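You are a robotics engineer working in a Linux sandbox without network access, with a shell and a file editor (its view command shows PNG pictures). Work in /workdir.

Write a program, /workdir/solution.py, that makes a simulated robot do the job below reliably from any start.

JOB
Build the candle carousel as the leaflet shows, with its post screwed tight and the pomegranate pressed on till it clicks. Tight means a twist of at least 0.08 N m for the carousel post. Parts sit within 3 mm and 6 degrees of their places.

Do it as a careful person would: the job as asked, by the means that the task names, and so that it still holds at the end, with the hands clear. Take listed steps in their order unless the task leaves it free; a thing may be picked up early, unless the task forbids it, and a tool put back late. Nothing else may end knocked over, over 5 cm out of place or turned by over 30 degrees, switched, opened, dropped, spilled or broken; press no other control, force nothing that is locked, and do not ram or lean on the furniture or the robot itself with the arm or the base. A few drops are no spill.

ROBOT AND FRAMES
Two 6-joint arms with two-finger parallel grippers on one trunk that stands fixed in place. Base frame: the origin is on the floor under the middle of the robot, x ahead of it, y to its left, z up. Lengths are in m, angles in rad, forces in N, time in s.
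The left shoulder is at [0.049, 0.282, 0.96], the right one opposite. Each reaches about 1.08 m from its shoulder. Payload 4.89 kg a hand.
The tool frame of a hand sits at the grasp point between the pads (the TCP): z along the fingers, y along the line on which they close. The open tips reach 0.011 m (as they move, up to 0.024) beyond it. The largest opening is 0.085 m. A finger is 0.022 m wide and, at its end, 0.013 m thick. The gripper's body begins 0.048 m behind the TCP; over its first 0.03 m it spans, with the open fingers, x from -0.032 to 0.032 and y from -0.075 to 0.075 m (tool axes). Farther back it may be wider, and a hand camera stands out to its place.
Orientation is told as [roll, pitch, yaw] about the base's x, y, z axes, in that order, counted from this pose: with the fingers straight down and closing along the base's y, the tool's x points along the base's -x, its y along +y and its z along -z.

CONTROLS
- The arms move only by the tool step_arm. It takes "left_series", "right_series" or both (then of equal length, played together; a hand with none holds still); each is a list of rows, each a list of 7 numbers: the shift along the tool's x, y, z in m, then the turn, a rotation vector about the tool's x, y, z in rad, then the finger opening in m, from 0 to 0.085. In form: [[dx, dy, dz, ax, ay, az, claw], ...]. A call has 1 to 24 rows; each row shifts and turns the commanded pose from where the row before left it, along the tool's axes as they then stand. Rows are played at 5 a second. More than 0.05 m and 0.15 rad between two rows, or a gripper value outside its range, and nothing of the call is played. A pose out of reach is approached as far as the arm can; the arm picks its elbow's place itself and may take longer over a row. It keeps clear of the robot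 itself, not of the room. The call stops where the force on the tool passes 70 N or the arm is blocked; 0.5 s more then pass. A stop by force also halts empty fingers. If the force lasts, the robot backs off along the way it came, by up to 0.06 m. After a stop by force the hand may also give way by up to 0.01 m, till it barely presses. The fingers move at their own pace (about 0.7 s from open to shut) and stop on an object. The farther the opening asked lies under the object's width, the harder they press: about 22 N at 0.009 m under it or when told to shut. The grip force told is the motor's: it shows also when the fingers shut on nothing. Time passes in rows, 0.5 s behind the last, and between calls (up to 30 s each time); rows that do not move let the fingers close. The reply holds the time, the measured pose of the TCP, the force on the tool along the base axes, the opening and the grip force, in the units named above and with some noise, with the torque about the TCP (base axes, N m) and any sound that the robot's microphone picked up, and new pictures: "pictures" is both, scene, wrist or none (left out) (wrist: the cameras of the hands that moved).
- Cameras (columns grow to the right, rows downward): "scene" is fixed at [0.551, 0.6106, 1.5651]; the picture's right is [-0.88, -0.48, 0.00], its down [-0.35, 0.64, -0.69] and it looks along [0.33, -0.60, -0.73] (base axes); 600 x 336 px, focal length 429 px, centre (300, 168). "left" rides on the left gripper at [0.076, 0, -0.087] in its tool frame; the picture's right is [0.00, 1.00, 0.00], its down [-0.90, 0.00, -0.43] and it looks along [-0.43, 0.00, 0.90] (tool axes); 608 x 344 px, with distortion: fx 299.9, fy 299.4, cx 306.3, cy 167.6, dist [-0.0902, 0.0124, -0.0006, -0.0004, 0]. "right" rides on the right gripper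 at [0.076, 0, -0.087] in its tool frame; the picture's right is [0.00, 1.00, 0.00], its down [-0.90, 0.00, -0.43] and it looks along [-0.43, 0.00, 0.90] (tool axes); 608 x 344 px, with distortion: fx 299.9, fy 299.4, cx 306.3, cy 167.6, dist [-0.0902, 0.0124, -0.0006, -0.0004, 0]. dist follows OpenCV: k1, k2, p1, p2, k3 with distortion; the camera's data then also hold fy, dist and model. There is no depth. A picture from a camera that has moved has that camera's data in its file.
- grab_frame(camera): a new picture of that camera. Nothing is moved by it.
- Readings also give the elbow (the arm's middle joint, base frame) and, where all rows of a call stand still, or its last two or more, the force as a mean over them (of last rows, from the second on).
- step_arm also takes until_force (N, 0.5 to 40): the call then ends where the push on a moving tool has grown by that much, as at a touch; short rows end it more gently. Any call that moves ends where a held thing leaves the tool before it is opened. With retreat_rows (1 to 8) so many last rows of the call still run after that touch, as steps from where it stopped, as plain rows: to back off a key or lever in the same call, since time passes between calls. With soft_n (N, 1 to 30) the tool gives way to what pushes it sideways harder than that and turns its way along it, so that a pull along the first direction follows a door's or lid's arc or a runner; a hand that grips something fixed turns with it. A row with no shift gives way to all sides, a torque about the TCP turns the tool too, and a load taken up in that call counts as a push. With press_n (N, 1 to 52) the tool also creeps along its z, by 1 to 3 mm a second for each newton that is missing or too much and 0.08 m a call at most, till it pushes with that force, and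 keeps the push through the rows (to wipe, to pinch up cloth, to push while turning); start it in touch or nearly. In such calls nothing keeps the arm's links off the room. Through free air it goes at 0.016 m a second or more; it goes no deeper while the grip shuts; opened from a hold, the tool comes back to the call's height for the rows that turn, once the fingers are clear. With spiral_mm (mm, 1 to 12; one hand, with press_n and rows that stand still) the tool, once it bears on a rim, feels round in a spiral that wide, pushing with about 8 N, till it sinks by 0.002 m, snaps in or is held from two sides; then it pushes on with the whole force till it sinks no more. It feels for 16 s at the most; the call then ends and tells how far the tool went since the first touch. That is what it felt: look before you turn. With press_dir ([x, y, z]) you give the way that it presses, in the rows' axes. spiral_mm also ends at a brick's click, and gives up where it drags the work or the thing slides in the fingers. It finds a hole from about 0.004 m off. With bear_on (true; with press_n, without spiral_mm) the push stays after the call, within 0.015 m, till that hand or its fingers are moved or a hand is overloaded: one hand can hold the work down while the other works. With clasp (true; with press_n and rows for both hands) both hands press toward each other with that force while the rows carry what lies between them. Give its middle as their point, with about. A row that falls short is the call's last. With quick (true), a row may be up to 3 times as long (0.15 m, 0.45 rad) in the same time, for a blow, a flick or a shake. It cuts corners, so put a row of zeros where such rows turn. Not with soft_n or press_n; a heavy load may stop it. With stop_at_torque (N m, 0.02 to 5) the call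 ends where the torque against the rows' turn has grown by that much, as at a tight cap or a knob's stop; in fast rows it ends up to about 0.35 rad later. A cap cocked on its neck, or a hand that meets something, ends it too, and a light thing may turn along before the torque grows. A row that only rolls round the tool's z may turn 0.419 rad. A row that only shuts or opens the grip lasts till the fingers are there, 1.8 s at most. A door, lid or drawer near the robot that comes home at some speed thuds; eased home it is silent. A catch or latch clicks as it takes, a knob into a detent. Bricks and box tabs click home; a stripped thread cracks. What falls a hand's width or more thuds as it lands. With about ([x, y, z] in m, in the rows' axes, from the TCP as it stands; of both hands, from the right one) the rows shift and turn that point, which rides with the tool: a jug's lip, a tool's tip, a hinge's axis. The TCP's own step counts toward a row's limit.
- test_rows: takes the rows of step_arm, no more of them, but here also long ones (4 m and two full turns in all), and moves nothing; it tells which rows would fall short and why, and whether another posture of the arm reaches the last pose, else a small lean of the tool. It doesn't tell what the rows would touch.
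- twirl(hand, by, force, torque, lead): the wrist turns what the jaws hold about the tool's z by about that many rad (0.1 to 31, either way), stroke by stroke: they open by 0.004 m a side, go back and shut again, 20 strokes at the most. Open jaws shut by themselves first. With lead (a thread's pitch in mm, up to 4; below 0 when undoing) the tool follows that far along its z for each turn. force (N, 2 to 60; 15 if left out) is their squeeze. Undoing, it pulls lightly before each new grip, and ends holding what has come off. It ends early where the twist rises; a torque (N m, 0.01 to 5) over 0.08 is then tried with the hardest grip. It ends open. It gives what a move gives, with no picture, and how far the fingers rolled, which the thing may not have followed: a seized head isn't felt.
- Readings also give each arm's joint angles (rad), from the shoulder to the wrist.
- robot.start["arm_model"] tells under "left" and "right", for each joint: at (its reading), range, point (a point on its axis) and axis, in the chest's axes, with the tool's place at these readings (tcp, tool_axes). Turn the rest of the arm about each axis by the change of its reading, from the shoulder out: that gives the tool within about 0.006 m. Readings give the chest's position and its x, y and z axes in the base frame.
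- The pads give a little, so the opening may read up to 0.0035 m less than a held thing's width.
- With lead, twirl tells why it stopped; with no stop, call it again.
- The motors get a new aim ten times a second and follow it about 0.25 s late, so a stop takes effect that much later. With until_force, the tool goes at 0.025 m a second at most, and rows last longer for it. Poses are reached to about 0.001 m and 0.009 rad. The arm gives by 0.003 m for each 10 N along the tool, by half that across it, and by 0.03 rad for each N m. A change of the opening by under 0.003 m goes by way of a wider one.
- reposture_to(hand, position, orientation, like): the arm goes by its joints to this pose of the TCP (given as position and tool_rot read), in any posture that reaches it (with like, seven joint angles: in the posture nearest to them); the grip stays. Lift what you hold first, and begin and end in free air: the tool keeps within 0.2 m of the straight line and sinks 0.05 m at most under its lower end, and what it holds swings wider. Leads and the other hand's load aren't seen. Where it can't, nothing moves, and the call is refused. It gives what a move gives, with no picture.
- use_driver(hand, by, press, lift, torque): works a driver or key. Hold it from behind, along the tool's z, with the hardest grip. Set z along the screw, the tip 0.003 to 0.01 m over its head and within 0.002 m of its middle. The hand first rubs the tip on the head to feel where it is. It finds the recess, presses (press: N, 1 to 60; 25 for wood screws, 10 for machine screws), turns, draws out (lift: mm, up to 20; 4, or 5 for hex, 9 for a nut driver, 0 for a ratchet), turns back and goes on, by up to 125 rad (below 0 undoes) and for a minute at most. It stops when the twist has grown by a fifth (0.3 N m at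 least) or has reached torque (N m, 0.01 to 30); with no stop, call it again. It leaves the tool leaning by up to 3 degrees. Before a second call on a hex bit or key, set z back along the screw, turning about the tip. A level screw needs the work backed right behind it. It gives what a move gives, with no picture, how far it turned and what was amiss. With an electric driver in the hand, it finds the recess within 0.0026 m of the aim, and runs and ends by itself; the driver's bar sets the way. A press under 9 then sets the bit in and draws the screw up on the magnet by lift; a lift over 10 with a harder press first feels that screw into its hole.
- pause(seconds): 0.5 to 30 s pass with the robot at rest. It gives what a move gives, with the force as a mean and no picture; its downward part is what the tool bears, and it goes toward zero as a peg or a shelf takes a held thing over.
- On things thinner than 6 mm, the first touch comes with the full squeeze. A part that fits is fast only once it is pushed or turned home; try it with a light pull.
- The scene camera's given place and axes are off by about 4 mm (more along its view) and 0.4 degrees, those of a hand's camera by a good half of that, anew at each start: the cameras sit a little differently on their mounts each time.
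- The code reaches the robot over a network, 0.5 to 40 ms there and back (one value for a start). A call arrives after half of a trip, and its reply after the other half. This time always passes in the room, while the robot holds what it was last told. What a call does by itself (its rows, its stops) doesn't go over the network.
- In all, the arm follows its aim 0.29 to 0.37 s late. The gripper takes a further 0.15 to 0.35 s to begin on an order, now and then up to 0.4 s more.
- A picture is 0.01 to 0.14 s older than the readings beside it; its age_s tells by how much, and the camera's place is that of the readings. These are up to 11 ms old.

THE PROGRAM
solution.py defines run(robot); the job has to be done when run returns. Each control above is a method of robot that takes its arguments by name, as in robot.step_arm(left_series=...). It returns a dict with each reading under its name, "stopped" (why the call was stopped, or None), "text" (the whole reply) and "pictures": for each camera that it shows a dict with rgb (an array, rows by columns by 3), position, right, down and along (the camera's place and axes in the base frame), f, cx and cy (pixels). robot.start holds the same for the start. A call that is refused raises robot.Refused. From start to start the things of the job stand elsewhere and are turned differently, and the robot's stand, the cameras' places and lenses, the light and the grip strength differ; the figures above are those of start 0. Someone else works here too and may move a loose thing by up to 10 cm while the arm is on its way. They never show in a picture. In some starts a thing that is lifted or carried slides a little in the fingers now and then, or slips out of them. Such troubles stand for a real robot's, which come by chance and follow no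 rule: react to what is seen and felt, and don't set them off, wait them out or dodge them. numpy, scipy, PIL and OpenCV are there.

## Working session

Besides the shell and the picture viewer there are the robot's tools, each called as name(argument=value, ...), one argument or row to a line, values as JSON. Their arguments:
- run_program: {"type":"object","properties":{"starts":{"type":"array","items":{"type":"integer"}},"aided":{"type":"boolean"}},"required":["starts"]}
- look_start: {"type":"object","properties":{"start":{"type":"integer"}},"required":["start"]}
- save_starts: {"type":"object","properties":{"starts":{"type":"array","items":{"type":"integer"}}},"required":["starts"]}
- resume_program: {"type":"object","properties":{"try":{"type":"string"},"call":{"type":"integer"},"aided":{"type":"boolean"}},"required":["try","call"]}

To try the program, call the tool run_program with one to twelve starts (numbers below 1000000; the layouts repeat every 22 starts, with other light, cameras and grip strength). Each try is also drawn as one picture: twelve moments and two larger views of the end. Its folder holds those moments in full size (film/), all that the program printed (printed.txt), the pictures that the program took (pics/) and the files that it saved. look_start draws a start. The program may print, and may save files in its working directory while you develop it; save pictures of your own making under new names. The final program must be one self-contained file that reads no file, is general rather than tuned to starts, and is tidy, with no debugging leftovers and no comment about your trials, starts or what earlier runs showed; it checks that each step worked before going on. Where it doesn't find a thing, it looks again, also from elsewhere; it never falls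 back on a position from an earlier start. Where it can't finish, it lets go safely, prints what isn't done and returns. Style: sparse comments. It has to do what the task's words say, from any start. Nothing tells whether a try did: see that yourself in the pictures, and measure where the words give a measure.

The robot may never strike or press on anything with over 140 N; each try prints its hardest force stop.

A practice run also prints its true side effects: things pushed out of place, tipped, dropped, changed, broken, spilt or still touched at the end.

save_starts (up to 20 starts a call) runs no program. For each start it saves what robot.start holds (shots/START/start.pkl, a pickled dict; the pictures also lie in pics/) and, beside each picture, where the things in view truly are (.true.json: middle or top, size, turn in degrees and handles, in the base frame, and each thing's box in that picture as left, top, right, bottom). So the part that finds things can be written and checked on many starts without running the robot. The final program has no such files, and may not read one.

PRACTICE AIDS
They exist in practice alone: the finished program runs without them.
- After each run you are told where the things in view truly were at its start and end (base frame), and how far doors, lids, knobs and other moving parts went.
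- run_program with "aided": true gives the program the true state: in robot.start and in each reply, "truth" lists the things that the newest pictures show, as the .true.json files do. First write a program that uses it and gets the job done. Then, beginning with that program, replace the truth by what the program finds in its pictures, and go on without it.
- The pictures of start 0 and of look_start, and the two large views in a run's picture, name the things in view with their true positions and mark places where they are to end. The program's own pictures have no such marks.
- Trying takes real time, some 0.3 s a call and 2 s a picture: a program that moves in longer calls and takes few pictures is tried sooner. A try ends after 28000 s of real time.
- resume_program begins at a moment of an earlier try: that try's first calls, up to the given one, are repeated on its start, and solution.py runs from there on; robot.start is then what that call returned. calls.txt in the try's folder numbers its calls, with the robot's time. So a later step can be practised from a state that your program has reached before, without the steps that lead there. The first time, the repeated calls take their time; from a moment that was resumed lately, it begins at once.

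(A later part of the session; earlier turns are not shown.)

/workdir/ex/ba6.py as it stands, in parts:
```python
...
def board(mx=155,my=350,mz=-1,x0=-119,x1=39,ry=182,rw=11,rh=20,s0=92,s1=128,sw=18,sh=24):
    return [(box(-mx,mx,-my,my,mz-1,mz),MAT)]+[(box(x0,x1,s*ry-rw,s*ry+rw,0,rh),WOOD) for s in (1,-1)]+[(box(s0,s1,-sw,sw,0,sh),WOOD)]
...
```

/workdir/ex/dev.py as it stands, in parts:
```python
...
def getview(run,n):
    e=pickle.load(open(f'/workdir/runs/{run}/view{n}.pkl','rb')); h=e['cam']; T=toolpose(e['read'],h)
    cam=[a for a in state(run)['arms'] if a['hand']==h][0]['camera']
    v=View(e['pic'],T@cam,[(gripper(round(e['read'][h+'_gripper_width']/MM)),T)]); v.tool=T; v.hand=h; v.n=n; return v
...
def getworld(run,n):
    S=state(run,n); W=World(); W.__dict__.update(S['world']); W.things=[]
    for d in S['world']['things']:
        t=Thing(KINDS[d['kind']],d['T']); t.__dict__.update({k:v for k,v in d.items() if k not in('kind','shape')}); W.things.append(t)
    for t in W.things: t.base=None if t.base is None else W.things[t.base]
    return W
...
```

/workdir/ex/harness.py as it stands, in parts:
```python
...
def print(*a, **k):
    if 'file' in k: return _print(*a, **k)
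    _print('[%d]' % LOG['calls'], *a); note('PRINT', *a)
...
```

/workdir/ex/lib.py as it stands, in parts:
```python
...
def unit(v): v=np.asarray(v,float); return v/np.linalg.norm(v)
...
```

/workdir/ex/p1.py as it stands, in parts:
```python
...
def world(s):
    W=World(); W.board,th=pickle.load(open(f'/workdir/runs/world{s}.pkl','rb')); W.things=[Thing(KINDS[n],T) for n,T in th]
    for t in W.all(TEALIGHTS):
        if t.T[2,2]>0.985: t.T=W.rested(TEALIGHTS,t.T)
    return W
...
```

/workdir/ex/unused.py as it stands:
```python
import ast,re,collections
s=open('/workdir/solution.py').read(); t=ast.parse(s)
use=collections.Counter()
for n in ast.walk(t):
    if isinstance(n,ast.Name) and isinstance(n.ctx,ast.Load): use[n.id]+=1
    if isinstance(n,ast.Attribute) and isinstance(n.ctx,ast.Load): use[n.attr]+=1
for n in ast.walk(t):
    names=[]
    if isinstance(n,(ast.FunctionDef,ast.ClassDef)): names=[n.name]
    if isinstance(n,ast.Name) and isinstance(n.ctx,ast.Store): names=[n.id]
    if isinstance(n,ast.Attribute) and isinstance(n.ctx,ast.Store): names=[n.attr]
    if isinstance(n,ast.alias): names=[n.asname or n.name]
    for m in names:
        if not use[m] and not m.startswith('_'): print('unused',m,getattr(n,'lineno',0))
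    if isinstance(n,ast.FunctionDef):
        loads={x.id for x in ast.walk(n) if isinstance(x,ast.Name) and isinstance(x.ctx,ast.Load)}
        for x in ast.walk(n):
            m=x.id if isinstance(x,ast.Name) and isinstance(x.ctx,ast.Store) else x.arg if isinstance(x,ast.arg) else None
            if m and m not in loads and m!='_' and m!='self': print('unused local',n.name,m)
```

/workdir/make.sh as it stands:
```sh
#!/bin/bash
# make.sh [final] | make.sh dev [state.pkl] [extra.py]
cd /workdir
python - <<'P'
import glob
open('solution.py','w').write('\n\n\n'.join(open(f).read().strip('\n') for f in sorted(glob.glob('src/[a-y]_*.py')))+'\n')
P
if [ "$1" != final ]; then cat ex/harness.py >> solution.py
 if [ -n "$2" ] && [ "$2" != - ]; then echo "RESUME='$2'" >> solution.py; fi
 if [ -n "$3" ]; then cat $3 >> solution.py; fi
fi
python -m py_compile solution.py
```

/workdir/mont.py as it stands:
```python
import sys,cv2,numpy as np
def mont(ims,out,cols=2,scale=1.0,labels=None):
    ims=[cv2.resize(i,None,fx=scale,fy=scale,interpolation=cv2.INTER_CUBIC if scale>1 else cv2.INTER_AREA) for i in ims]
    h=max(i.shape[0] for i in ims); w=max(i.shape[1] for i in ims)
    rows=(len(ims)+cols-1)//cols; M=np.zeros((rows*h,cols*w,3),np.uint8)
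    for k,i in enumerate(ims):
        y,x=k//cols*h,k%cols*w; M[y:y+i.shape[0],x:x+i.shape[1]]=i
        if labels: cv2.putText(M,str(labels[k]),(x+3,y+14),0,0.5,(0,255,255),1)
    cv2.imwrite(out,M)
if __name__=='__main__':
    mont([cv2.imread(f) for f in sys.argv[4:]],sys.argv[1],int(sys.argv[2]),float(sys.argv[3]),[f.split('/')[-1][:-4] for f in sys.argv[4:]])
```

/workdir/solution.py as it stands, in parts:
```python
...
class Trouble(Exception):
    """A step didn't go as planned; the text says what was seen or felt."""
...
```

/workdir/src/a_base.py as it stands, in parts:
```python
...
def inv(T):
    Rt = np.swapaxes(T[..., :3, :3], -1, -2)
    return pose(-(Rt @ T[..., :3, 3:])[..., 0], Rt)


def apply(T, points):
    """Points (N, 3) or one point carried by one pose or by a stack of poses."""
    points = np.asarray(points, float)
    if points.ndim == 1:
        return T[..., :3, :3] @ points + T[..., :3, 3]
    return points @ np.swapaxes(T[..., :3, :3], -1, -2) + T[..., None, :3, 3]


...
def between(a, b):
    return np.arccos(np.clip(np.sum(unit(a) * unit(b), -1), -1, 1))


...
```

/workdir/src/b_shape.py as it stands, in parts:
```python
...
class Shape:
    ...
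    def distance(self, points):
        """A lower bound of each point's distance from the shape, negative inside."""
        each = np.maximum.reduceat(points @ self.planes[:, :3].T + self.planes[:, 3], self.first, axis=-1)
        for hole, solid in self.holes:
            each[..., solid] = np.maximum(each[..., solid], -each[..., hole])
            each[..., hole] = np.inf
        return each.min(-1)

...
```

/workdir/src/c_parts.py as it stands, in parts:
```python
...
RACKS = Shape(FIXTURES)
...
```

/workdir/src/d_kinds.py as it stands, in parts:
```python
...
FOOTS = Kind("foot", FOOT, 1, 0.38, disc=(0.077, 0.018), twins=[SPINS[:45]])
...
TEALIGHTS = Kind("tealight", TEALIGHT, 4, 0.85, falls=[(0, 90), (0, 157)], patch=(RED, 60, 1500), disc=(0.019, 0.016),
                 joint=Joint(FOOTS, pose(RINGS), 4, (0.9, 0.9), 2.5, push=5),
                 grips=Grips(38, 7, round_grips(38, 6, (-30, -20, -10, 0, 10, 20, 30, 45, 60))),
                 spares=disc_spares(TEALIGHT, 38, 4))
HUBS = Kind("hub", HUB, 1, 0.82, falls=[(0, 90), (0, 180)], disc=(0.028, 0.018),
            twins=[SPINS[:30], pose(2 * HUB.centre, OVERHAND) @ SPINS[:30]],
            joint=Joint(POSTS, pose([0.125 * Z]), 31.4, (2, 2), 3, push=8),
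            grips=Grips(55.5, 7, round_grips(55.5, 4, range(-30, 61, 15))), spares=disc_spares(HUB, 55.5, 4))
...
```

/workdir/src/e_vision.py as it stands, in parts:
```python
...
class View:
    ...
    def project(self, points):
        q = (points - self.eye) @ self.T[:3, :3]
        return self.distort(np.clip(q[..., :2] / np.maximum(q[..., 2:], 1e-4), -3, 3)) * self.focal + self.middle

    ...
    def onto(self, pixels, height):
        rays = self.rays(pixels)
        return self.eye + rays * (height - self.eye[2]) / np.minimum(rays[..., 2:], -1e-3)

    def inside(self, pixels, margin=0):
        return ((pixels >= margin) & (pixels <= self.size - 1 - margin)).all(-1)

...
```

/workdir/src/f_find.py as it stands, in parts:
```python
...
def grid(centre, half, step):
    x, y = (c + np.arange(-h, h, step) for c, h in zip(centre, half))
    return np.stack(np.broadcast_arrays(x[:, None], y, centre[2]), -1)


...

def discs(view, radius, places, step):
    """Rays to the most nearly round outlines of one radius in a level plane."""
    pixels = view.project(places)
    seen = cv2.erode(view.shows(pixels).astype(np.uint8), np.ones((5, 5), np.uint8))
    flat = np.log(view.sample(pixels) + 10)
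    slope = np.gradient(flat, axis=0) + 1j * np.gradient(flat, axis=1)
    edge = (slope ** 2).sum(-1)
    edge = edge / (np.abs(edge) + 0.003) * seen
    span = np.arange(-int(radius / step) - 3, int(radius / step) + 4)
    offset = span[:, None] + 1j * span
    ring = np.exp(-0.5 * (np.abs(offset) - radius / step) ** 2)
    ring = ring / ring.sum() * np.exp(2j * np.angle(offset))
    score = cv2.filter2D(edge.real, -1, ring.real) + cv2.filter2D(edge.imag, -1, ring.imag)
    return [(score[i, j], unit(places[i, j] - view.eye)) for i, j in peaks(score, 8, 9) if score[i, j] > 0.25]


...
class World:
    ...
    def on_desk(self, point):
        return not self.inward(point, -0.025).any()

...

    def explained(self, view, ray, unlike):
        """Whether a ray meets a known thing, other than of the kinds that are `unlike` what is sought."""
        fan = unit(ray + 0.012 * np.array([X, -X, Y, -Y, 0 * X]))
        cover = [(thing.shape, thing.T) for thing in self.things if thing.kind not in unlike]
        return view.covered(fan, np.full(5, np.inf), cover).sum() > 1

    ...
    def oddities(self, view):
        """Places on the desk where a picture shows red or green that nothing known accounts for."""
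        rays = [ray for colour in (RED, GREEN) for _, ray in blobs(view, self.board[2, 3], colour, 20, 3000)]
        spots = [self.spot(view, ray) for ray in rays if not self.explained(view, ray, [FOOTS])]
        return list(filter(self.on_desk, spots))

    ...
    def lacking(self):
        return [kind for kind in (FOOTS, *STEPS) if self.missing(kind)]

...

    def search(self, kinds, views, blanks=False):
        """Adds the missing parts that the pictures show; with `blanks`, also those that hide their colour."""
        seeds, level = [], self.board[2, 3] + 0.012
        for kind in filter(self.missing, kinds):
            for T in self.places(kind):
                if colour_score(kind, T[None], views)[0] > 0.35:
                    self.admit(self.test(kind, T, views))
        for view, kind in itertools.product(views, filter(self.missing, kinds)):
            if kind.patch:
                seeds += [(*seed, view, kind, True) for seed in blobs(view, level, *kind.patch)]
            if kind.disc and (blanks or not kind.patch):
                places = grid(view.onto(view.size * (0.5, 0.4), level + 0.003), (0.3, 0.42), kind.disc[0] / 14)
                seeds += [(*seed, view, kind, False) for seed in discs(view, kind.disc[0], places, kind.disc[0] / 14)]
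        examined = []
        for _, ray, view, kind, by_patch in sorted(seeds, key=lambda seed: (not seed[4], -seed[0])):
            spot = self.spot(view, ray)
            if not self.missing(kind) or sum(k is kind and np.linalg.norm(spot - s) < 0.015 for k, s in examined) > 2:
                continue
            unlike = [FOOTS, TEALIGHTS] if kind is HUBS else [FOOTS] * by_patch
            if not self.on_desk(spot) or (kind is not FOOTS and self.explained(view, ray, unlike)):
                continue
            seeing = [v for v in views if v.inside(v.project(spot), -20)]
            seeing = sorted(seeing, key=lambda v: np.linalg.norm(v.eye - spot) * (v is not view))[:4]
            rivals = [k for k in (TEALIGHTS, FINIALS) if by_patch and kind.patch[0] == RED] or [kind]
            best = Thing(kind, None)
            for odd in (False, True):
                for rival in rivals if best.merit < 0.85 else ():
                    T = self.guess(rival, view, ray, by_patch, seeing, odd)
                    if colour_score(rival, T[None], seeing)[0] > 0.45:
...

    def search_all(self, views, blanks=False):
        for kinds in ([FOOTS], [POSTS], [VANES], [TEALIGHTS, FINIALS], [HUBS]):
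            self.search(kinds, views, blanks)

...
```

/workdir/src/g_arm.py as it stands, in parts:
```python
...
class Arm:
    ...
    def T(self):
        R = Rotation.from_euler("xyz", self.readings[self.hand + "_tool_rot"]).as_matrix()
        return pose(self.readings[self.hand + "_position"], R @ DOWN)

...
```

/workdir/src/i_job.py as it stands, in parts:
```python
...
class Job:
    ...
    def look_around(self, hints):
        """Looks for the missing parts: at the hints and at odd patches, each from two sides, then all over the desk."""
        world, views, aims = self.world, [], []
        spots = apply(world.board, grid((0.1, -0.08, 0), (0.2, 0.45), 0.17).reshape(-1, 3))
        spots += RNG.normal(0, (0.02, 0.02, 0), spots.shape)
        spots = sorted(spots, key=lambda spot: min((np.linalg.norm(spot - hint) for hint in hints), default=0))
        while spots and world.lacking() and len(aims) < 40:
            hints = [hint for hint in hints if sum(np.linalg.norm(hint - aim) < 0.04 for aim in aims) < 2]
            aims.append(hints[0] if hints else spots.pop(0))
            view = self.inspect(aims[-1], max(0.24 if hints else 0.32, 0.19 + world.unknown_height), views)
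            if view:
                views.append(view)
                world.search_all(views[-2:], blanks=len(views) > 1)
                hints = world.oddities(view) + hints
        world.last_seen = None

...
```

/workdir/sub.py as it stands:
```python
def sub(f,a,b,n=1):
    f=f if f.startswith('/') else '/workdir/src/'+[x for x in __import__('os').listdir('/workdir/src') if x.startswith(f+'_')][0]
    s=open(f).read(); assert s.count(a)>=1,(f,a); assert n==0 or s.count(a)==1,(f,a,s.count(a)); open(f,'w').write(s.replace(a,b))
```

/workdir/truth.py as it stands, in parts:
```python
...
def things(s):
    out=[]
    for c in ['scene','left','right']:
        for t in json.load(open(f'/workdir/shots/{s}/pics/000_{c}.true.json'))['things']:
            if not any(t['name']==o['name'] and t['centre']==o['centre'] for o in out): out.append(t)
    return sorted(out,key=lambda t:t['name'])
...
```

```bash
cd /workdir; cat /tmp/t5b.txt; ls runs/027_start7 | grep -c view; ls runs/027_start7 | grep state | tr '\n' ' '; echo; ls runs/027_start5 | grep state | tr '\n' ' '; cat ex/lj.py
```

```text
['vane']
16 views 3.1 s each
1439
state10.pkl state101.pkl state1022.pkl state1034.pkl state1036.pkl state1061.pkl state1086.pkl state110.pkl state1111.pkl state1133.pkl state1137.pkl state1139.pkl state1150.pkl state1157.pkl state1159.pkl state1165.pkl state1172.pkl state1182.pkl state1185.pkl state1186.pkl state1194.pkl state1199.pkl state1206.pkl state1208.pkl state121.pkl state1219.pkl state122.pkl state1231.pkl state1235.pkl state1266.pkl state1273.pkl state1276.pkl state1305.pkl state131.pkl state1312.pkl state134.pkl state1340.pkl state1347.pkl state135.pkl state137.pkl state1380.pkl state1389.pkl state1393.pkl state1420.pkl state1432.pkl state1435.pkl state145.pkl state1461.pkl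 state1469.pkl state148.pkl state149.pkl state1497.pkl state1507.pkl state1518.pkl state1525.pkl state1537.pkl state1545.pkl state1556.pkl state1562.pkl state1567.pkl state158.pkl state1590.pkl state1597.pkl state1621.pkl state1631.pkl state1636.pkl state1658.pkl state1665.pkl state1676.pkl state168.pkl state1703.pkl state1727.pkl state1752.pkl state177.pkl state1778.pkl state1811.pkl state1842.pkl state1864.pkl state1895.pkl state19.pkl state1919.pkl state194.pkl state1951.pkl state1979.pkl state2005.pkl state203.pkl state2032.pkl state2057.pkl state2082.pkl state2103.pkl state212.pkl state2133.pkl state2158.pkl state2186.pkl state22.pkl state220.pkl state223.pkl state24.pkl state249.pkl state277.pkl state304.pkl state31.pkl state327.pkl state353.pkl state357.pkl state359.pkl state369.pkl state376.pkl state400.pkl state41.pkl state419.pkl state424.pkl state447.pkl state45.pkl state477.pkl state49.pkl state501.pkl state532.pkl state559.pkl state58.pkl state587.pkl state610.pkl state614.pkl state616.pkl state62.pkl state622.pkl state623.pkl state639.pkl state642.pkl state664.pkl state685.pkl state70.pkl state709.pkl state711.pkl state722.pkl state724.pkl state729.pkl state730.pkl state74.pkl state754.pkl state769.pkl state770.pkl state772.pkl state785.pkl state786.pkl state805.pkl state83.pkl state833.pkl state838.pkl state86.pkl state863.pkl state87.pkl state888.pkl state914.pkl state93.pkl state94.pkl state941.pkl state969.pkl state991.pkl 
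state10.pkl state1007.pkl state1010.pkl state1016.pkl state1043.pkl state1050.pkl state106.pkl state1076.pkl state1084.pkl state109.pkl state110.pkl state116.pkl state127.pkl state136.pkl state151.pkl state160.pkl state171.pkl state180.pkl state183.pkl state19.pkl state20.pkl state212.pkl state220.pkl state231.pkl state238.pkl state241.pkl state266.pkl state273.pkl state29.pkl state296.pkl state302.pkl state327.pkl state334.pkl state364.pkl state365.pkl state386.pkl state392.pkl state40.pkl state415.pkl state421.pkl state424.pkl state447.pkl state454.pkl state480.pkl state489.pkl state49.pkl state492.pkl state514.pkl state521.pkl state542.pkl state549.pkl state56.pkl state572.pkl state574.pkl state582.pkl state591.pkl state598.pkl state609.pkl state617.pkl state628.pkl state636.pkl state65.pkl state660.pkl state669.pkl state692.pkl state695.pkl state702.pkl state727.pkl state735.pkl state74.pkl state762.pkl state765.pkl state77.pkl state772.pkl state79.pkl state801.pkl state810.pkl state840.pkl state847.pkl state86.pkl state871.pkl state879.pkl state912.pkl state920.pkl state945.pkl state951.pkl state97.pkl state974.pkl state976.pkl state983.pkl from dev import *
ALLGRIPS=[g for k in STEPS for g in (k.grips,*k.spares)]
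def getjob(run,n):
    S=state(run,n); read=S['read']; job=Job.__new__(Job); job.__dict__.update(S['rest']); W=job.world=getworld(run,n); job.arms=[]
    for d in S['arms']:
        a=Arm(None,d['hand'],read,W); a.__dict__.update({k:v for k,v in d.items() if k not in('robot','readings','world')}); a.held=None if a.held is None else W.things[a.held]; a.grips=None if a.grips is None else ALLGRIPS[a.grips] if run[:3]>'023' else a.held and a.held.kind.grips; job.arms.append(a)
    return job
```

```bash
cd /workdir/ex; cat > t6.py <<'E'
from lj import *
run=sys.argv[1]; lo,hi=int(sys.argv[2]),int(sys.argv[3]); V=[]
W=getworld(run,lo); print([k.name for k in W.lacking()],flush=True)
for n in range(lo,hi):
    if not os.path.exists(f'/workdir/runs/{run}/view{n}.pkl'): continue
    V=V[-1:]+[getview(run,n)]; k=len(W.things); t0=time.time()
    W.search([HUBS],V,True)
    print(n,'%.1f s'%(time.time()-t0),V[-1].inside(V[-1].project(np.array([0.731,0.077,0.783])),0),[(t.kind.name,t.centre,round(t.merit,2),round(np.degrees(between(t.T[:3,2],Z)))) for t in W.things[k:]],flush=True)
    del W.things[k:]
E
timeout 120 python t6.py 027_start7 223 262 2>&1 | tail -40
```

```text
['hub']
224 14.2 s True []
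225 44.3 s True []
226 36.2 s True []
```

```bash
cd /workdir/ex; cat t3.py; cat dev.py | head -60; cat ../runs/027_start7/printed.txt | tail -30; ls ../runs/027_start7 | grep -v -e view -e state
```

```text
from lj import *
run=sys.argv[1]; p=np.array(eval(sys.argv[2])); lo,hi=int(sys.argv[3]),int(sys.argv[4]); ims=[]; lab=[]
for n in range(lo,hi):
    if not os.path.exists(f'/workdir/runs/{run}/view{n}.pkl'): continue
    v=getview(run,n); c=v.project(p)
    if v.inside(c,15) and v.shows(c) and len(ims)<18:
        ims.append(cv2.resize(cv2.getRectSubPix(v.rgb[...,::-1].astype(np.uint8),(125,125),tuple(map(float,c))),None,fx=2,fy=2,interpolation=cv2.INTER_CUBIC)); lab.append(str(n))
mont(ims,'/workdir/v.png',6,labels=lab)
import sys,pickle,glob,time,json,os
os.environ.setdefault('OPENBLAS_NUM_THREADS','1')
sys.path.insert(0,'/workdir')
for _f in sorted(glob.glob('/workdir/src/[a-y]_*.py')): exec(compile(open(_f).read(),_f,'exec'))
from mont import mont
np.set_printoptions(precision=3,suppress=True,linewidth=170)
def given(pic):
    u,_,v=np.linalg.svd(np.array([pic[k] for k in ("right","down","along")]).T); return pose(pic["position"],u@v)
def toolpose(read,h): return pose(read[h+'_position'],Rotation.from_euler('xyz',read[h+'_tool_rot']).as_matrix()@np.diag([-1.,1,-1]))
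def dots(im,view,shape,T,zoom=1,org=(0,0),cover=(),reach=2,size=16,step=3.0):
    m=match_edges(view,shape,T,reach,cover,0,step)
    if m:
        P=view.project(apply(T,m['points'])); r=misfit(m,apply(T,m['points']))
        for p,w,e in zip(P,m['weight'],r):
            cv2.circle(im,tuple((((p-org+0.5)*zoom-0.5)*16).round().astype(int)),size,(255,0,0) if w<0.15 else (0,255,255) if abs(e)>0.6 else (0,255,0),-1,cv2.LINE_AA,4)
def full(view,zoom=1): return cv2.resize(view.rgb[...,::-1].astype(np.uint8),None,fx=zoom,fy=zoom,interpolation=cv2.INTER_CUBIC)
def draw(view,shape,T,size=170,zoom=3,cover=(),reach=2):
    c=view.project(apply(T,shape.centre)); org=(c-size/2).round()
    im=cv2.resize(cv2.getRectSubPix(view.rgb[...,::-1].astype(np.uint8),(size,size),tuple(org+(size-1)/2)),None,fx=zoom,fy=zoom,interpolation=cv2.INTER_CUBIC)
    dots(im,view,shape,T,zoom,org,cover,reach); return im
def wire(im,view,shape,T,zoom=1,col=(0,255,0)):
    o=apply(inv(T),view.eye); e,t=shape.outline(o,0.003); a,b=shape.corners[e.T]; P=apply(T,a+t*(b-a))
    P=P[((P-view.eye)@view.T[:3,2])>0.01]
    for p in view.project(P):
        if abs(p).max()<2000: cv2.circle(im,tuple(((p+0.5)*zoom).astype(int)),1,col,-1)
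def padmount(pics):
    V=[View(p,CAMERA) for p in pics]
    T,q,n=fit(gripper(85.2,5.1),np.eye(4),V,(),spread(0.003,0.003),(14,10,6,3,2,2))
    return inv(T)@CAMERA@PAD_BIAS,q
def load(run):
    L=pickle.load(open(f'/workdir/runs/{run}/log.pkl','rb')); return L
KINDS={k.name:k for k in (FOOTS,*STEPS,LEAFLETS)}
def state(run,n=None):
    ns=sorted(int(f.split('state')[-1][:-4]) for f in glob.glob(f'/workdir/runs/{run}/state*.pkl'))
    k=max([m for m in ns if n is None or m<=n] or ns[:1]); return pickle.load(open(f'/workdir/runs/{run}/state{k}.pkl','rb'))
def getview(run,n):
    e=pickle.load(open(f'/workdir/runs/{run}/view{n}.pkl','rb')); h=e['cam']; T=toolpose(e['read'],h)
    cam=[a for a in state(run)['arms'] if a['hand']==h][0]['camera']
    v=View(e['pic'],T@cam,[(gripper(round(e['read'][h+'_gripper_width']/MM)),T)]); v.tool=T; v.hand=h; v.n=n; return v
def events(run): return pickle.load(open(f'/workdir/runs/{run}/events.pkl','rb'))
def getworld(run,n):
    S=state(run,n); W=World(); W.__dict__.update(S['world']); W.things=[]
    for d in S['world']['things']:
        t=Thing(KINDS[d['kind']],d['T']); t.__dict__.update({k:v for k,v in d.items() if k not in('kind','shape')}); W.things.append(t)
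    for t in W.things: t.base=None if t.base is None else W.things[t.base]
    return W
def diff(A,B,axes=np.eye(4)):
    return 'mm %s deg %s'%(np.round((B[:3,3]-A[:3,3])@axes[:3,:3]*1000,1),np.round(np.degrees(rotvec(B[:3,:3]@A[:3,:3].T)@axes[:3,:3]),1))
[1208] the post isn't seen where it was
[1235] a vane slipped out of the fingers
[1276] a vane slipped out of the fingers
[1312] no grip suited a vane
[1347] no grip suited a vane
[1393] a vane slipped out of the fingers
[1435] a vane slipped out of the fingers
[1469] no grip suited a vane
[1597] no grip suited a vane
[1703] no vane was found
[1727] no vane was found
[1752] no vane was found
[1778] no vane was found
[1811] no vane was found
[1842] no vane was found
[1864] no vane was found
[1895] no vane was found
[1919] no vane was found
[1951] no vane was found
[1979] no vane was found
[2005] no vane was found
[2032] no vane was found
[2057] no vane was found
[2082] no vane was found
[2103] no vane was found
[2133] no vane was found
[2158] no vane was found
[2185] no vane was found
[2186] Not done: vane, pomegranate.
[2186] cpu 4413 s, time 9665.0
calls.txt
events.pkl
film
film.png
moves.txt
notes.txt
pics
printed.txt
solution.py
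```

```bash
cd /workdir/ex; timeout 100 python t3.py 027_start7 "(0.731,0.077,0.783)" 215 262 && echo ok
```

```text
ok
```

View /workdir/v.png

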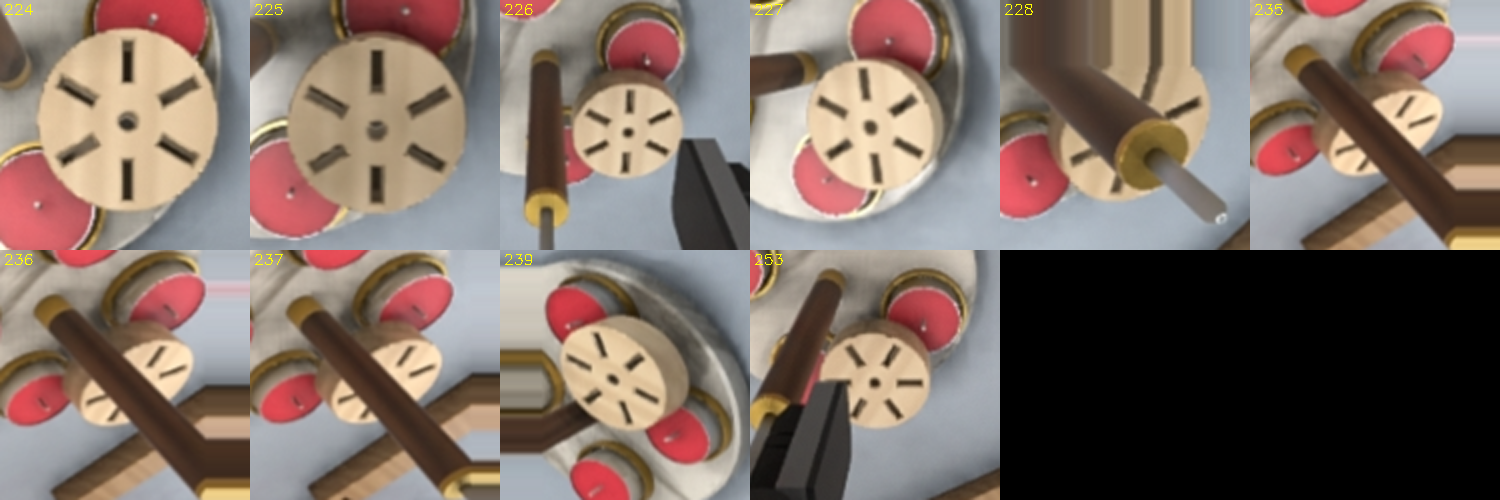

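```bash
cd /workdir/ex; cat > t7.py <<'E'
from lj import *
import cProfile,pstats
run='027_start7'; W=getworld(run,223); p=np.array([0.731,0.077,0.783]); print(W.board[2,3])
for n in (224,225,226,227,239,253):
    view=getview(run,n); kind=HUBS
    for h in (0.015,0.03,0.045):
        places = grid(view.onto(view.size * (0.5, 0.4), W.board[2,3]+h), (0.3, 0.42), kind.disc[0] / 14)
        S=discs(view, kind.disc[0], places, kind.disc[0] / 14)
        print(n,h,[(round(s,2),int(1000*np.linalg.norm(np.cross(r,p+0.009*Z-view.eye))),W.explained(view,r,[FOOTS,TEALIGHTS])*1) for s,r in S])
V=[getview(run,224),getview(run,225)]
cProfile.run('W.search([HUBS],V,True)','/tmp/prof'); pstats.Stats('/tmp/prof').sort_stats('cumtime').print_stats(14)
E
timeout 200 python t7.py 2>&1 | cut -c1-200 | tail -50
```

```text
0.7388455753916104
224 0.015 [(np.float32(0.54), 72, np.int64(0)), (np.float32(0.4), 31, np.int64(0)), (np.float32(0.36), 95, np.int64(0)), (np.float32(0.33), 135, np.int64(1)), (np.float32(0.32), 20, np.int64(0)), (np.
224 0.03 [(np.float32(0.5), 70, np.int64(0)), (np.float32(0.45), 73, np.int64(0)), (np.float32(0.36), 29, np.int64(0)), (np.float32(0.33), 20, np.int64(0)), (np.float32(0.33), 139, np.int64(1)), (np.f
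224 0.045 [(np.float32(0.57), 0, np.int64(0)), (np.float32(0.46), 69, np.int64(0)), (np.float32(0.38), 74, np.int64(0)), (np.float32(0.34), 27, np.int64(0)), (np.float32(0.33), 18, np.int64(0)), (np.f
225 0.015 [(np.float32(0.35), 90, np.int64(0)), (np.float32(0.35), 33, np.int64(0)), (np.float32(0.33), 24, np.int64(0)), (np.float32(0.33), 125, np.int64(1)), (np.float32(0.32), 151, np.int64(1)), (n
225 0.03 [(np.float32(0.35), 31, np.int64(0)), (np.float32(0.33), 114, np.int64(0)), (np.float32(0.33), 90, np.int64(0)), (np.float32(0.32), 128, np.int64(1)), (np.float32(0.31), 29, np.int64(0)), (np
225 0.045 [(np.float32(0.49), 0, np.int64(0)), (np.float32(0.35), 31, np.int64(0)), (np.float32(0.33), 92, np.int64(0)), (np.float32(0.32), 114, np.int64(0)), (np.float32(0.3), 31, np.int64(0)), (np.f
226 0.015 [(np.float32(0.57), 99, np.int64(0)), (np.float32(0.56), 89, np.int64(0)), (np.float32(0.44), 48, np.int64(0)), (np.float32(0.41), 224, np.int64(1)), (np.float32(0.39), 143, np.int64(1)), (n
226 0.03 [(np.float32(0.49), 100, np.int64(0)), (np.float32(0.46), 93, np.int64(0)), (np.float32(0.42), 223, np.int64(1)), (np.float32(0.42), 1, np.int64(0)), (np.float32(0.4), 33, np.int64(0)), (np.f
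226 0.045 [(np.float32(0.52), 0, np.int64(0)), (np.float32(0.42), 30, np.int64(0)), (np.float32(0.4), 91, np.int64(0)), (np.float32(0.39), 145, np.int64(1)), (np.float32(0.38), 101, np.int64(0)), (np.
227 0.015 [(np.float32(0.58), 97, np.int64(0)), (np.float32(0.5), 146, np.int64(1)), (np.float32(0.37), 117, np.int64(1)), (np.float32(0.36), 111, np.int64(0)), (np.float32(0.34), 35, np.int64(0)), (n
227 0.03 [(np.float32(0.55), 99, np.int64(0)), (np.float32(0.49), 147, np.int64(1)), (np.float32(0.39), 1, np.int64(0)), (np.float32(0.37), 28, np.int64(0)), (np.float32(0.35), 110, np.int64(0)), (np.
227 0.045 [(np.float32(0.52), 99, np.int64(0)), (np.float32(0.52), 2, np.int64(0)), (np.float32(0.43), 148, np.int64(1)), (np.float32(0.39), 29, np.int64(0)), (np.float32(0.32), 34, np.int64(0)), (np.
239 0.015 [(np.float32(0.58), 46, np.int64(0)), (np.float32(0.44), 14, np.int64(0)), (np.float32(0.43), 50, np.int64(0)), (np.float32(0.39), 271, np.int64(1)), (np.float32(0.36), 33, np.int64(0)), (np
239 0.03 [(np.float32(0.6), 45, np.int64(0)), (np.float32(0.44), 1, np.int64(0)), (np.float32(0.42), 53, np.int64(0)), (np.float32(0.39), 97, np.int64(0)), (np.float32(0.39), 13, np.int64(0)), (np.flo
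239 0.045 [(np.float32(0.62), 44, np.int64(0)), (np.float32(0.59), 0, np.int64(0)), (np.float32(0.43), 55, np.int64(0)), (np.float32(0.41), 32, np.int64(0)), (np.float32(0.35), 12, np.int64(0)), (np.f
253 0.015 [(np.float32(0.56), 88, np.int64(0)), (np.float32(0.55), 99, np.int64(0)), (np.float32(0.53), 114, np.int64(0)), (np.float32(0.47), 125, np.int64(1)), (np.float32(0.38), 49, np.int64(0)), (n
253 0.03 [(np.float32(0.51), 113, np.int64(0)), (np.float32(0.48), 100, np.int64(0)), (np.float32(0.45), 125, np.int64(1)), (np.float32(0.45), 91, np.int64(0)), (np.float32(0.41), 32, np.int64(0)), (n
253 0.045 [(np.float32(0.47), 1, np.int64(0)), (np.float32(0.46), 114, np.int64(0)), (np.float32(0.44), 124, np.int64(1)), (np.float32(0.42), 32, np.int64(0)), (np.float32(0.4), 97, np.int64(0)), (np.
Mon Dec 21 23:39:58 2026    /tmp/prof

         3708268 function calls in 37.140 seconds

   Ordered by: cumulative time
   List reduced from 288 to 14 due to restriction <14>

   ncalls  tottime  percall  cumtime  percall filename:lineno(function)
        1    0.000    0.000   37.140   37.140 {built-in method builtins.exec}
        1    0.000    0.000   37.140   37.140 <string>:1(<module>)
        1    0.002    0.002   37.140   37.140 /workdir/src/f_find.py:250(search)
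       22    0.005    0.000   32.843    1.493 /workdir/src/f_find.py:211(test)
      154    0.011    0.000   32.618    0.212 /workdir/src/f_find.py:213(attempt)
      154    0.322    0.002   32.294    0.210 /workdir/src/e_vision.py:171(fit)
     1848    0.023    0.000   30.262    0.016 /workdir/src/e_vision.py:177(<genexpr>)
     1232    0.979    0.001   30.239    0.025 /workdir/src/e_vision.py:113(match_edges)
     1248    0.901    0.001   19.688    0.016 /workdir/src/e_vision.py:103(covered)
     6685    0.152    0.000   17.578    0.003 /workdir/src/e_vision.py:100(cast)
     6685    8.710    0.001   16.839    0.003 /workdir/src/b_shape.py:104(cast)
    13392    6.349    0.000    6.349    0.000 {method 'reduceat' of 'numpy.ufunc' objects}
      509    0.482    0.001    4.113    0.008 /workdir/src/f_find.py:52(colour_score)
       24    0.023    0.001    3.999    0.167 /workdir/src/f_find.py:185(guess)
```

```bash
cd /workdir; python - <<'E'
from sub import sub
sub('f','''    def explained(self, view, ray, unlike):
        """Whether a ray meets a known thing, other than of the kinds that are `unlike` what is sought."""
        fan = unit(ray + 0.012 * np.array([X, -X, Y, -Y, 0 * X]))
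        cover = [(thing.shape, thing.T) for thing in self.things if thing.kind not in unlike]
''','''    def explained(self, view, ray, by_foot):
        """Whether a ray meets a known thing; the foot, on which others may lie, counts only with `by_foot`."""
        fan = unit(ray + 0.012 * np.array([X, -X, Y, -Y, 0 * X]))
        cover = [(thing.shape, thing.T) for thing in self.things if by_foot or thing.kind is not FOOTS]
''')
sub('f','self.explained(view, ray, [FOOTS])]','self.explained(view, ray, False)]')
sub('f','''    def search(self, kinds, views, blanks=False):
        """Adds the missing parts that the pictures show; with `blanks`, also those that hide their colour."""
''','''    def search(self, kinds, views, thorough):
        """Adds the missing parts that the pictures show; if `thorough`, also those upturned or on top of others."""
''')
sub('f','''            if kind.disc and (blanks or not kind.patch):
                places = grid(view.onto(view.size * (0.5, 0.4), level + 0.003), (0.3, 0.42), kind.disc[0] / 14)
                seeds += [(*seed, view, kind, False) for seed in discs(view, kind.disc[0], places, kind.disc[0] / 14)]
''','''            if kind.disc and (thorough or not kind.patch):
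                seeds += [(*seed, view, kind, False) for seed in discs(view, level + 0.003, kind.disc[0], 0.25)]
            if kind is HUBS and thorough:
                seeds += [(*seed, view, kind, False) for seed in discs(view, level + 0.035, kind.disc[0], 0.45)]
''')
sub('f','''            unlike = [FOOTS, TEALIGHTS] if kind is HUBS else [FOOTS] * by_patch
            if not self.on_desk(spot) or (kind is not FOOTS and self.explained(view, ray, unlike)):
''','''            faint = not (by_patch or thorough and strength > 0.45)
            if not self.on_desk(spot) or (kind is not FOOTS and self.explained(view, ray, faint)):
''')
sub('f','for _, ray, view, kind, by_patch in sorted(','for strength, ray, view, kind, by_patch in sorted(')
sub('f','''def discs(view, radius, places, step):
    """Rays to the most nearly round outlines of one radius in a level plane."""
''','''def discs(view, height, radius, least):
    """Rays to the most nearly round outlines of one radius in a level plane."""
    step = radius / 14
    places = grid(view.onto(view.size * (0.5, 0.4), height), (0.3, 0.42), step)
''')
sub('f','if score[i, j] > 0.25]','if score[i, j] > least]')
sub('f','''    def search_all(self, views, blanks=False):''','''    def search_all(self, views, thorough=False):''')
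sub('f','self.search(kinds, views, blanks)','self.search(kinds, views, thorough)')
sub('i','blanks=len(views) > 1','thorough=len(views) > 1')
E
grep -n "blanks\|\.search(" src/* ex/harness.py; cd ex; timeout 250 python t6.py 027_start7 223 262 2>&1 | tail -40
```

```text
src/f_find.py:289:            self.search(kinds, views, thorough)
['hub']
224 0.8 s True [('hub', array([0.73 , 0.078, 0.782]), np.float64(0.92), 2)]
225 1.5 s True [('hub', array([0.73 , 0.077, 0.782]), np.float64(0.99), 1)]
226 1.4 s True [('hub', array([0.73 , 0.077, 0.783]), np.float64(0.98), 1)]
227 5.8 s True [('hub', array([0.731, 0.078, 0.782]), np.float64(1.03), 1)]
228 6.8 s True [('hub', array([0.731, 0.078, 0.782]), np.float64(0.97), 0)]
229 8.2 s False []
230 5.8 s False []
231 6.4 s False []
232 7.0 s False []
234 8.4 s True []
235 6.0 s True []
236 6.9 s True []
237 8.2 s True []
239 2.2 s True [('hub', array([0.731, 0.078, 0.782]), np.float64(1.0), 0)]
240 1.0 s False [('hub', array([0.73 , 0.071, 0.776]), np.float64(1.02), 1)]
242 4.9 s True [('hub', array([ 0.697, -0.158,  0.768]), np.float64(0.75), 57)]
244 4.8 s False []
246 6.1 s False []
247 2.5 s False []
248 4.3 s False []
249 6.4 s False []
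250 6.5 s False []
251 6.4 s False []
252 4.9 s True []
253 3.5 s True [('hub', array([0.731, 0.078, 0.78 ]), np.float64(0.95), 1)]
257 5.8 s True [('hub', array([0.731, 0.077, 0.782]), np.float64(1.0), 0)]
258 5.4 s True []
260 3.3 s False []
261 8.9 s False []
```

```bash
cd /workdir/ex; timeout 100 python t3.py 027_start7 "(0.697,-0.158,0.768)" 236 250 && echo ok
```

```text
ok
```

View /workdir/v.png

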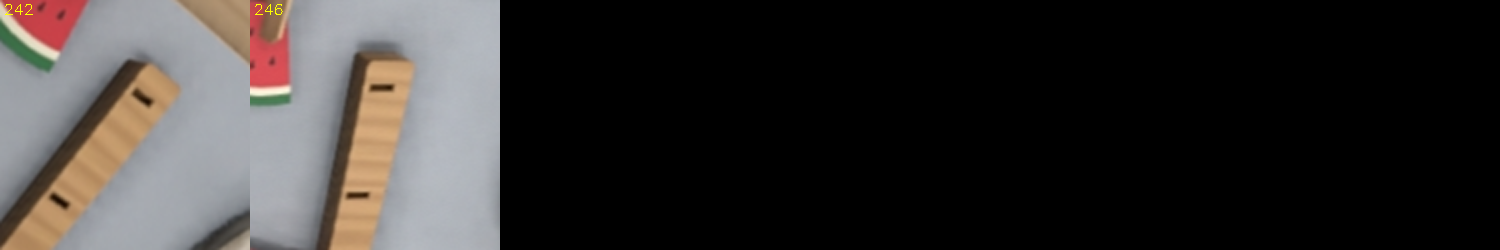

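```bash
cd /workdir/ex; cat ../src/c_parts.py; cat > t7.py <<'E'
from lj import *
run='027_start7'; W=getworld(run,223)
def bur(t): 
    d=RACKS.distance(apply(inv(W.board) @ t.T, t.kind.cloud)); return np.mean(d<0).round(3), np.mean(d<-0.002).round(3)
for t in W.things: print(t.kind.name,bur(t))
for rep in range(6):
    V=[getview(run,240),getview(run,242)][rep%2:]; k=len(W.things)
    W.search([HUBS],V[-1:],True)
    print([(t.centre,round(t.merit,2),round(np.degrees(between(t.T[:3,2],Z))),bur(t)) for t in W.things[k:]]); del W.things[k:]
W=getworld(run,10)
for t in W.things: print(t.kind.name,bur(t))
E
timeout 200 python t7.py 2>&1 | cut -c1-200 | tail -50
```

```text
# ---------------------------------------------------------------- the robot's hand and the parts

PIXEL = np.array([-0.5, -0.5])
OPEN = 0.085
CAMERA = pose((0.076, 0, -0.087), rot(-0.445 * Y) @ rot(np.pi / 2 * Z))
PAD_BIAS = pose((0, -0.16 * MM, -0.29 * MM), rot(-0.0012 * X))


def fingertip(width):
    """How far the tips reach beyond the TCP."""
    return np.sqrt(0.0572 ** 2 - (width / 2 - 0.0054) ** 2) - 0.0325


@functools.lru_cache(None)
def gripper(millimetres, corner=0.1):
    h, tip = millimetres / 2, fingertip(millimetres * MM) / MM
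    root, arc = tip - 37.5, corner * (heading(circle(12)[:4])[:, :2] - 1)
    pad = [(-11, root), (11, root)] + [(s * (11 + x), tip + y) for x, y in arc for s in (1, -1)]
    finger = [(h + 6.5, root), (h + 13, root), (h + 13, tip - 11), (h + 10.5, tip - 7.3), (h + 6.5, tip - 7.3)]
    knuckle = [(h + 1, tip - 38), (h + 12, tip - 37), (h + 33, tip - 46), (h + 33, tip - 57), (h + 1, tip - 52)]
    link = [(h + 1, tip - 46), (h + 15, tip - 46), (22, -78), (5, -78)]
    side = [(prism(pad, h, h + 1.4, 1), BLACK), (prism(pad, h + 1.4, h + 6.5, 1), METAL),
            (prism(finger, -7.3, 7.3, 0), BLACK), (prism(knuckle, -14, 14, 0), OTHER), (prism(link, -20, 20, 0), OTHER),
            (box(-15, 15, 58, 76, -98, -33), OTHER), (box(-15, 15, 30, 70, -98, -72), OTHER)]
    return Shape(side + [(corners * (1, -1, 1), colour) for corners, colour in side] + [
        (lathe((32, -62), (43, -80), (43, -200), sides=10), OTHER), (box(-62, -30, -20, 20, -150, -92), OTHER),
        (apply(CAMERA, box(-17, 17, -17, 17, -34, 2)), OTHER), (box(30, 90, -10, 10, -140, -105), OTHER)])


def blade(radius, inset):
    a = np.linspace(-1, 1, 9) * np.radians(17.93)
    outline = [(31.33 + inset, s * (10.18 - inset)) for s in (1, -1)] + list(
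        zip(radius * np.cos(a), (radius - 3 * inset) * np.sin(a)))
    return apply(BLADE, prism(outline, inset - 0.87, 0.87 - inset))


BLADE = pose((0, 0, 4.6 * MM), rot(np.radians(22.2) * X))
TAB = [(12, 0), (33, 0), (49.7, 4.6), (49.7, 15.5), (45.2, 20), (16.5, 20), (12, 15.5)]
PIP = np.array([(-2.8, 0), (0.2, 1.2), (1.6, 1), (2.3, 0), (1.6, -1), (0.2, -1.2)])
PIPS = [(65.9, 0), (63.2, 0.169), (63.2, -0.169), (47.8, 0.109), (47.8, -0.109)]
VANE = Shape([(prism(TAB, -1.25, 1.25, 1), WOOD), (box(12, 23.9, -1.25, 1.25, -12.8, 0.01), WOOD),
              (blade(78.78, 0), RED), (blade(83.55, 0.01), WHITE), (blade(90, 0.02), GREEN)]
             + [(apply(BLADE @ turn(a * Z), prism(PIP + (r, 0), 0.8, 0.9)), DARK) for r, a in PIPS])
HUB = Shape([(lathe((27.75, 0), (27.75, 18)), WOOD), (lathe((2.75, -0.01), (2.75, 18.01), sides=10), DARK, 0)]
            + [(box(11.6, 24.4, -1.9, 1.9, 4, 18.01) @ rot(a * Z).T, DARK, 0) for a in circle(6)])
POST = Shape([(lathe((7.9, 1), (7.9, 124), sides=20), WALNUT), (lathe((8, 0), (8, 14), sides=20), BRASS),
              (lathe((8, 122.3), (8, 125), sides=20), BRASS),
              (lathe((2.4, 124), (2.4, 153), (0.5, 156.4), sides=10), METAL)])
TEALIGHT = Shape([(lathe((19, 0), (18.4, 16)), MIRROR), (lathe((18.3, 15.9), (18.41, 16.02)), RED),
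                  (lathe((18.5, -0.02), (18.4, 0.1)), TIN)])
BALL = np.linspace(-1.35, 1.35, 10)
FINIAL = Shape([(lathe(*zip(13.9 * np.cos(BALL) ** 0.9, 33.85 + 12.5 * np.sin(BALL)), sides=20), RED),
                (lathe((6.45, 0), (6.55, 9), (4.6, 23), sides=16), BRASS),
                (lathe((2.5, 44), (4.35, 52.1), sides=8), RED)])
RINGS = 51 * MM * heading(circle(4) + np.pi / 4)
FOOT = Shape([(lathe((77, -14), (77, -2.2), (75, 0), sides=48), WHITE), (lathe((3, -1), (3, 10.4), sides=10), BRASS)]
             + [(lathe((23, -1), (23, 4), sides=24) + c, BRASS) for c in RINGS]
             + [(lathe((19.8, -2), (19.8, 4.01), sides=24) + c, BRASS, 2 + k) for k, c in enumerate(RINGS)]
             + [(lathe((40, -18), (40, -13), sides=6), WHITE)])
FIXTURES = [(box(-119.6, 39.4, s * 180 - 12.8, s * 180 + 12.8, -1, 18.4), WOOD) for s in (1, -1)] + [
    (box(90.8, 128.9, -19.2, 19.2, -1, 25), WOOD)]
RACKS = Shape(FIXTURES)
BOARD = Shape([(box(-155.1, 155.1, -350.2, 350.2, -1.7, -0.7), MAT)] + FIXTURES)
LEAFLET = Shape([(prism([(0, 0), (193, 0), (120, 265)], -210, 210, 1), WHITE)])

leaflet (np.float64(0.0), np.float64(0.0))
foot (np.float64(0.0), np.float64(0.0))
vane (np.float64(0.049), np.float64(0.041))
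vane (np.float64(0.0), np.float64(0.0))
vane (np.float64(0.0), np.float64(0.0))
vane (np.float64(0.0), np.float64(0.0))
vane (np.float64(0.0), np.float64(0.0))
vane (np.float64(0.0), np.float64(0.0))
pomegranate (np.float64(0.0), np.float64(0.0))
tealight (np.float64(0.0), np.float64(0.0))
tealight (np.float64(0.0), np.float64(0.0))
tealight (np.float64(0.0), np.float64(0.0))
post (np.float64(0.0), np.float64(0.0))
tealight (np.float64(0.0), np.float64(0.0))
[]
[]
[]
[]
[]
[]
leaflet (np.float64(0.0), np.float64(0.0))
foot (np.float64(0.0), np.float64(0.0))
post (np.float64(0.191), np.float64(0.144))
vane (np.float64(0.049), np.float64(0.041))
vane (np.float64(0.0), np.float64(0.0))
vane (np.float64(0.0), np.float64(0.0))
vane (np.float64(0.0), np.float64(0.0))
vane (np.float64(0.0), np.float64(0.0))
vane (np.float64(0.0), np.float64(0.0))
pomegranate (np.float64(0.0), np.float64(0.0))
tealight (np.float64(0.0), np.float64(0.0))
tealight (np.float64(0.0), np.float64(0.0))
tealight (np.float64(0.0), np.float64(0.0))
tealight (np.float64(0.0), np.float64(0.0))
hub (np.float64(0.0), np.float64(0.0))
```

```bash
cd /workdir; python - <<'E'
from sub import sub
sub('f','''        buried = np.mean(RACKS.distance(apply(inv(self.board) @ T, kind.cloud)) < 0)
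''','''        buried = np.mean(RACKS.distance(apply(inv(self.board) @ T, kind.cloud)) < 0) > (0.07 if kind is HUBS else 0.27)
''')
sub('f','(-0.006 < lowest < 0.2 and buried < 0.27)','(-0.006 < lowest < 0.2 and not buried)')
sub('g','''    """A step didn't go as planned; the text says what was seen or felt."""
''','''    """A step didn't go as planned; the text says what was seen or felt."""
    weight = 1
''')
sub('i','''    """No free way leads there; nothing has moved."""
''','''    """No free way leads there; nothing has moved."""


class NotFound(Trouble):
    """The whole desk was searched in vain."""
    weight = 3
''')
sub('i','''raise Trouble(f"no {world.lacking()[0].name} was found")''','''raise NotFound(f"no {world.lacking()[0].name} was found")''')
sub('i','troubles[str(trouble)] += 1','troubles[str(trouble)] += trouble.weight')
E
./make.sh final; awk 'length>120' solution.py; python ex/unused.py; grep -n '#' solution.py; wc solution.py
```

```text
unused run 1873
22:# ---------------------------------------------------------------- poses
110:# ---------------------------------------------------------------- shapes (given in mm)
241:# ---------------------------------------------------------------- the robot's hand and the parts
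307:# ---------------------------------------------------------------- grips, seats and sorts of parts
496:# ---------------------------------------------------------------- pictures
694:# ---------------------------------------------------------------- finding things
1056:# ---------------------------------------------------------------- arms
1252:# ---------------------------------------------------------------- planning
1437:        # The fingers must meet a steep face or a raised edge; up a slope they would only pin the part.
1458:# ---------------------------------------------------------------- the job
1483:    # ---- getting about
1520:    # ---- finding the parts
1573:    # ---- taking a part
1666:    # ---- putting it in its place
1741:            # The rim tells what the camera hardly can: how low the part hangs.
1803:    # ---- the whole
 1881 11719 94630 solution.py
```

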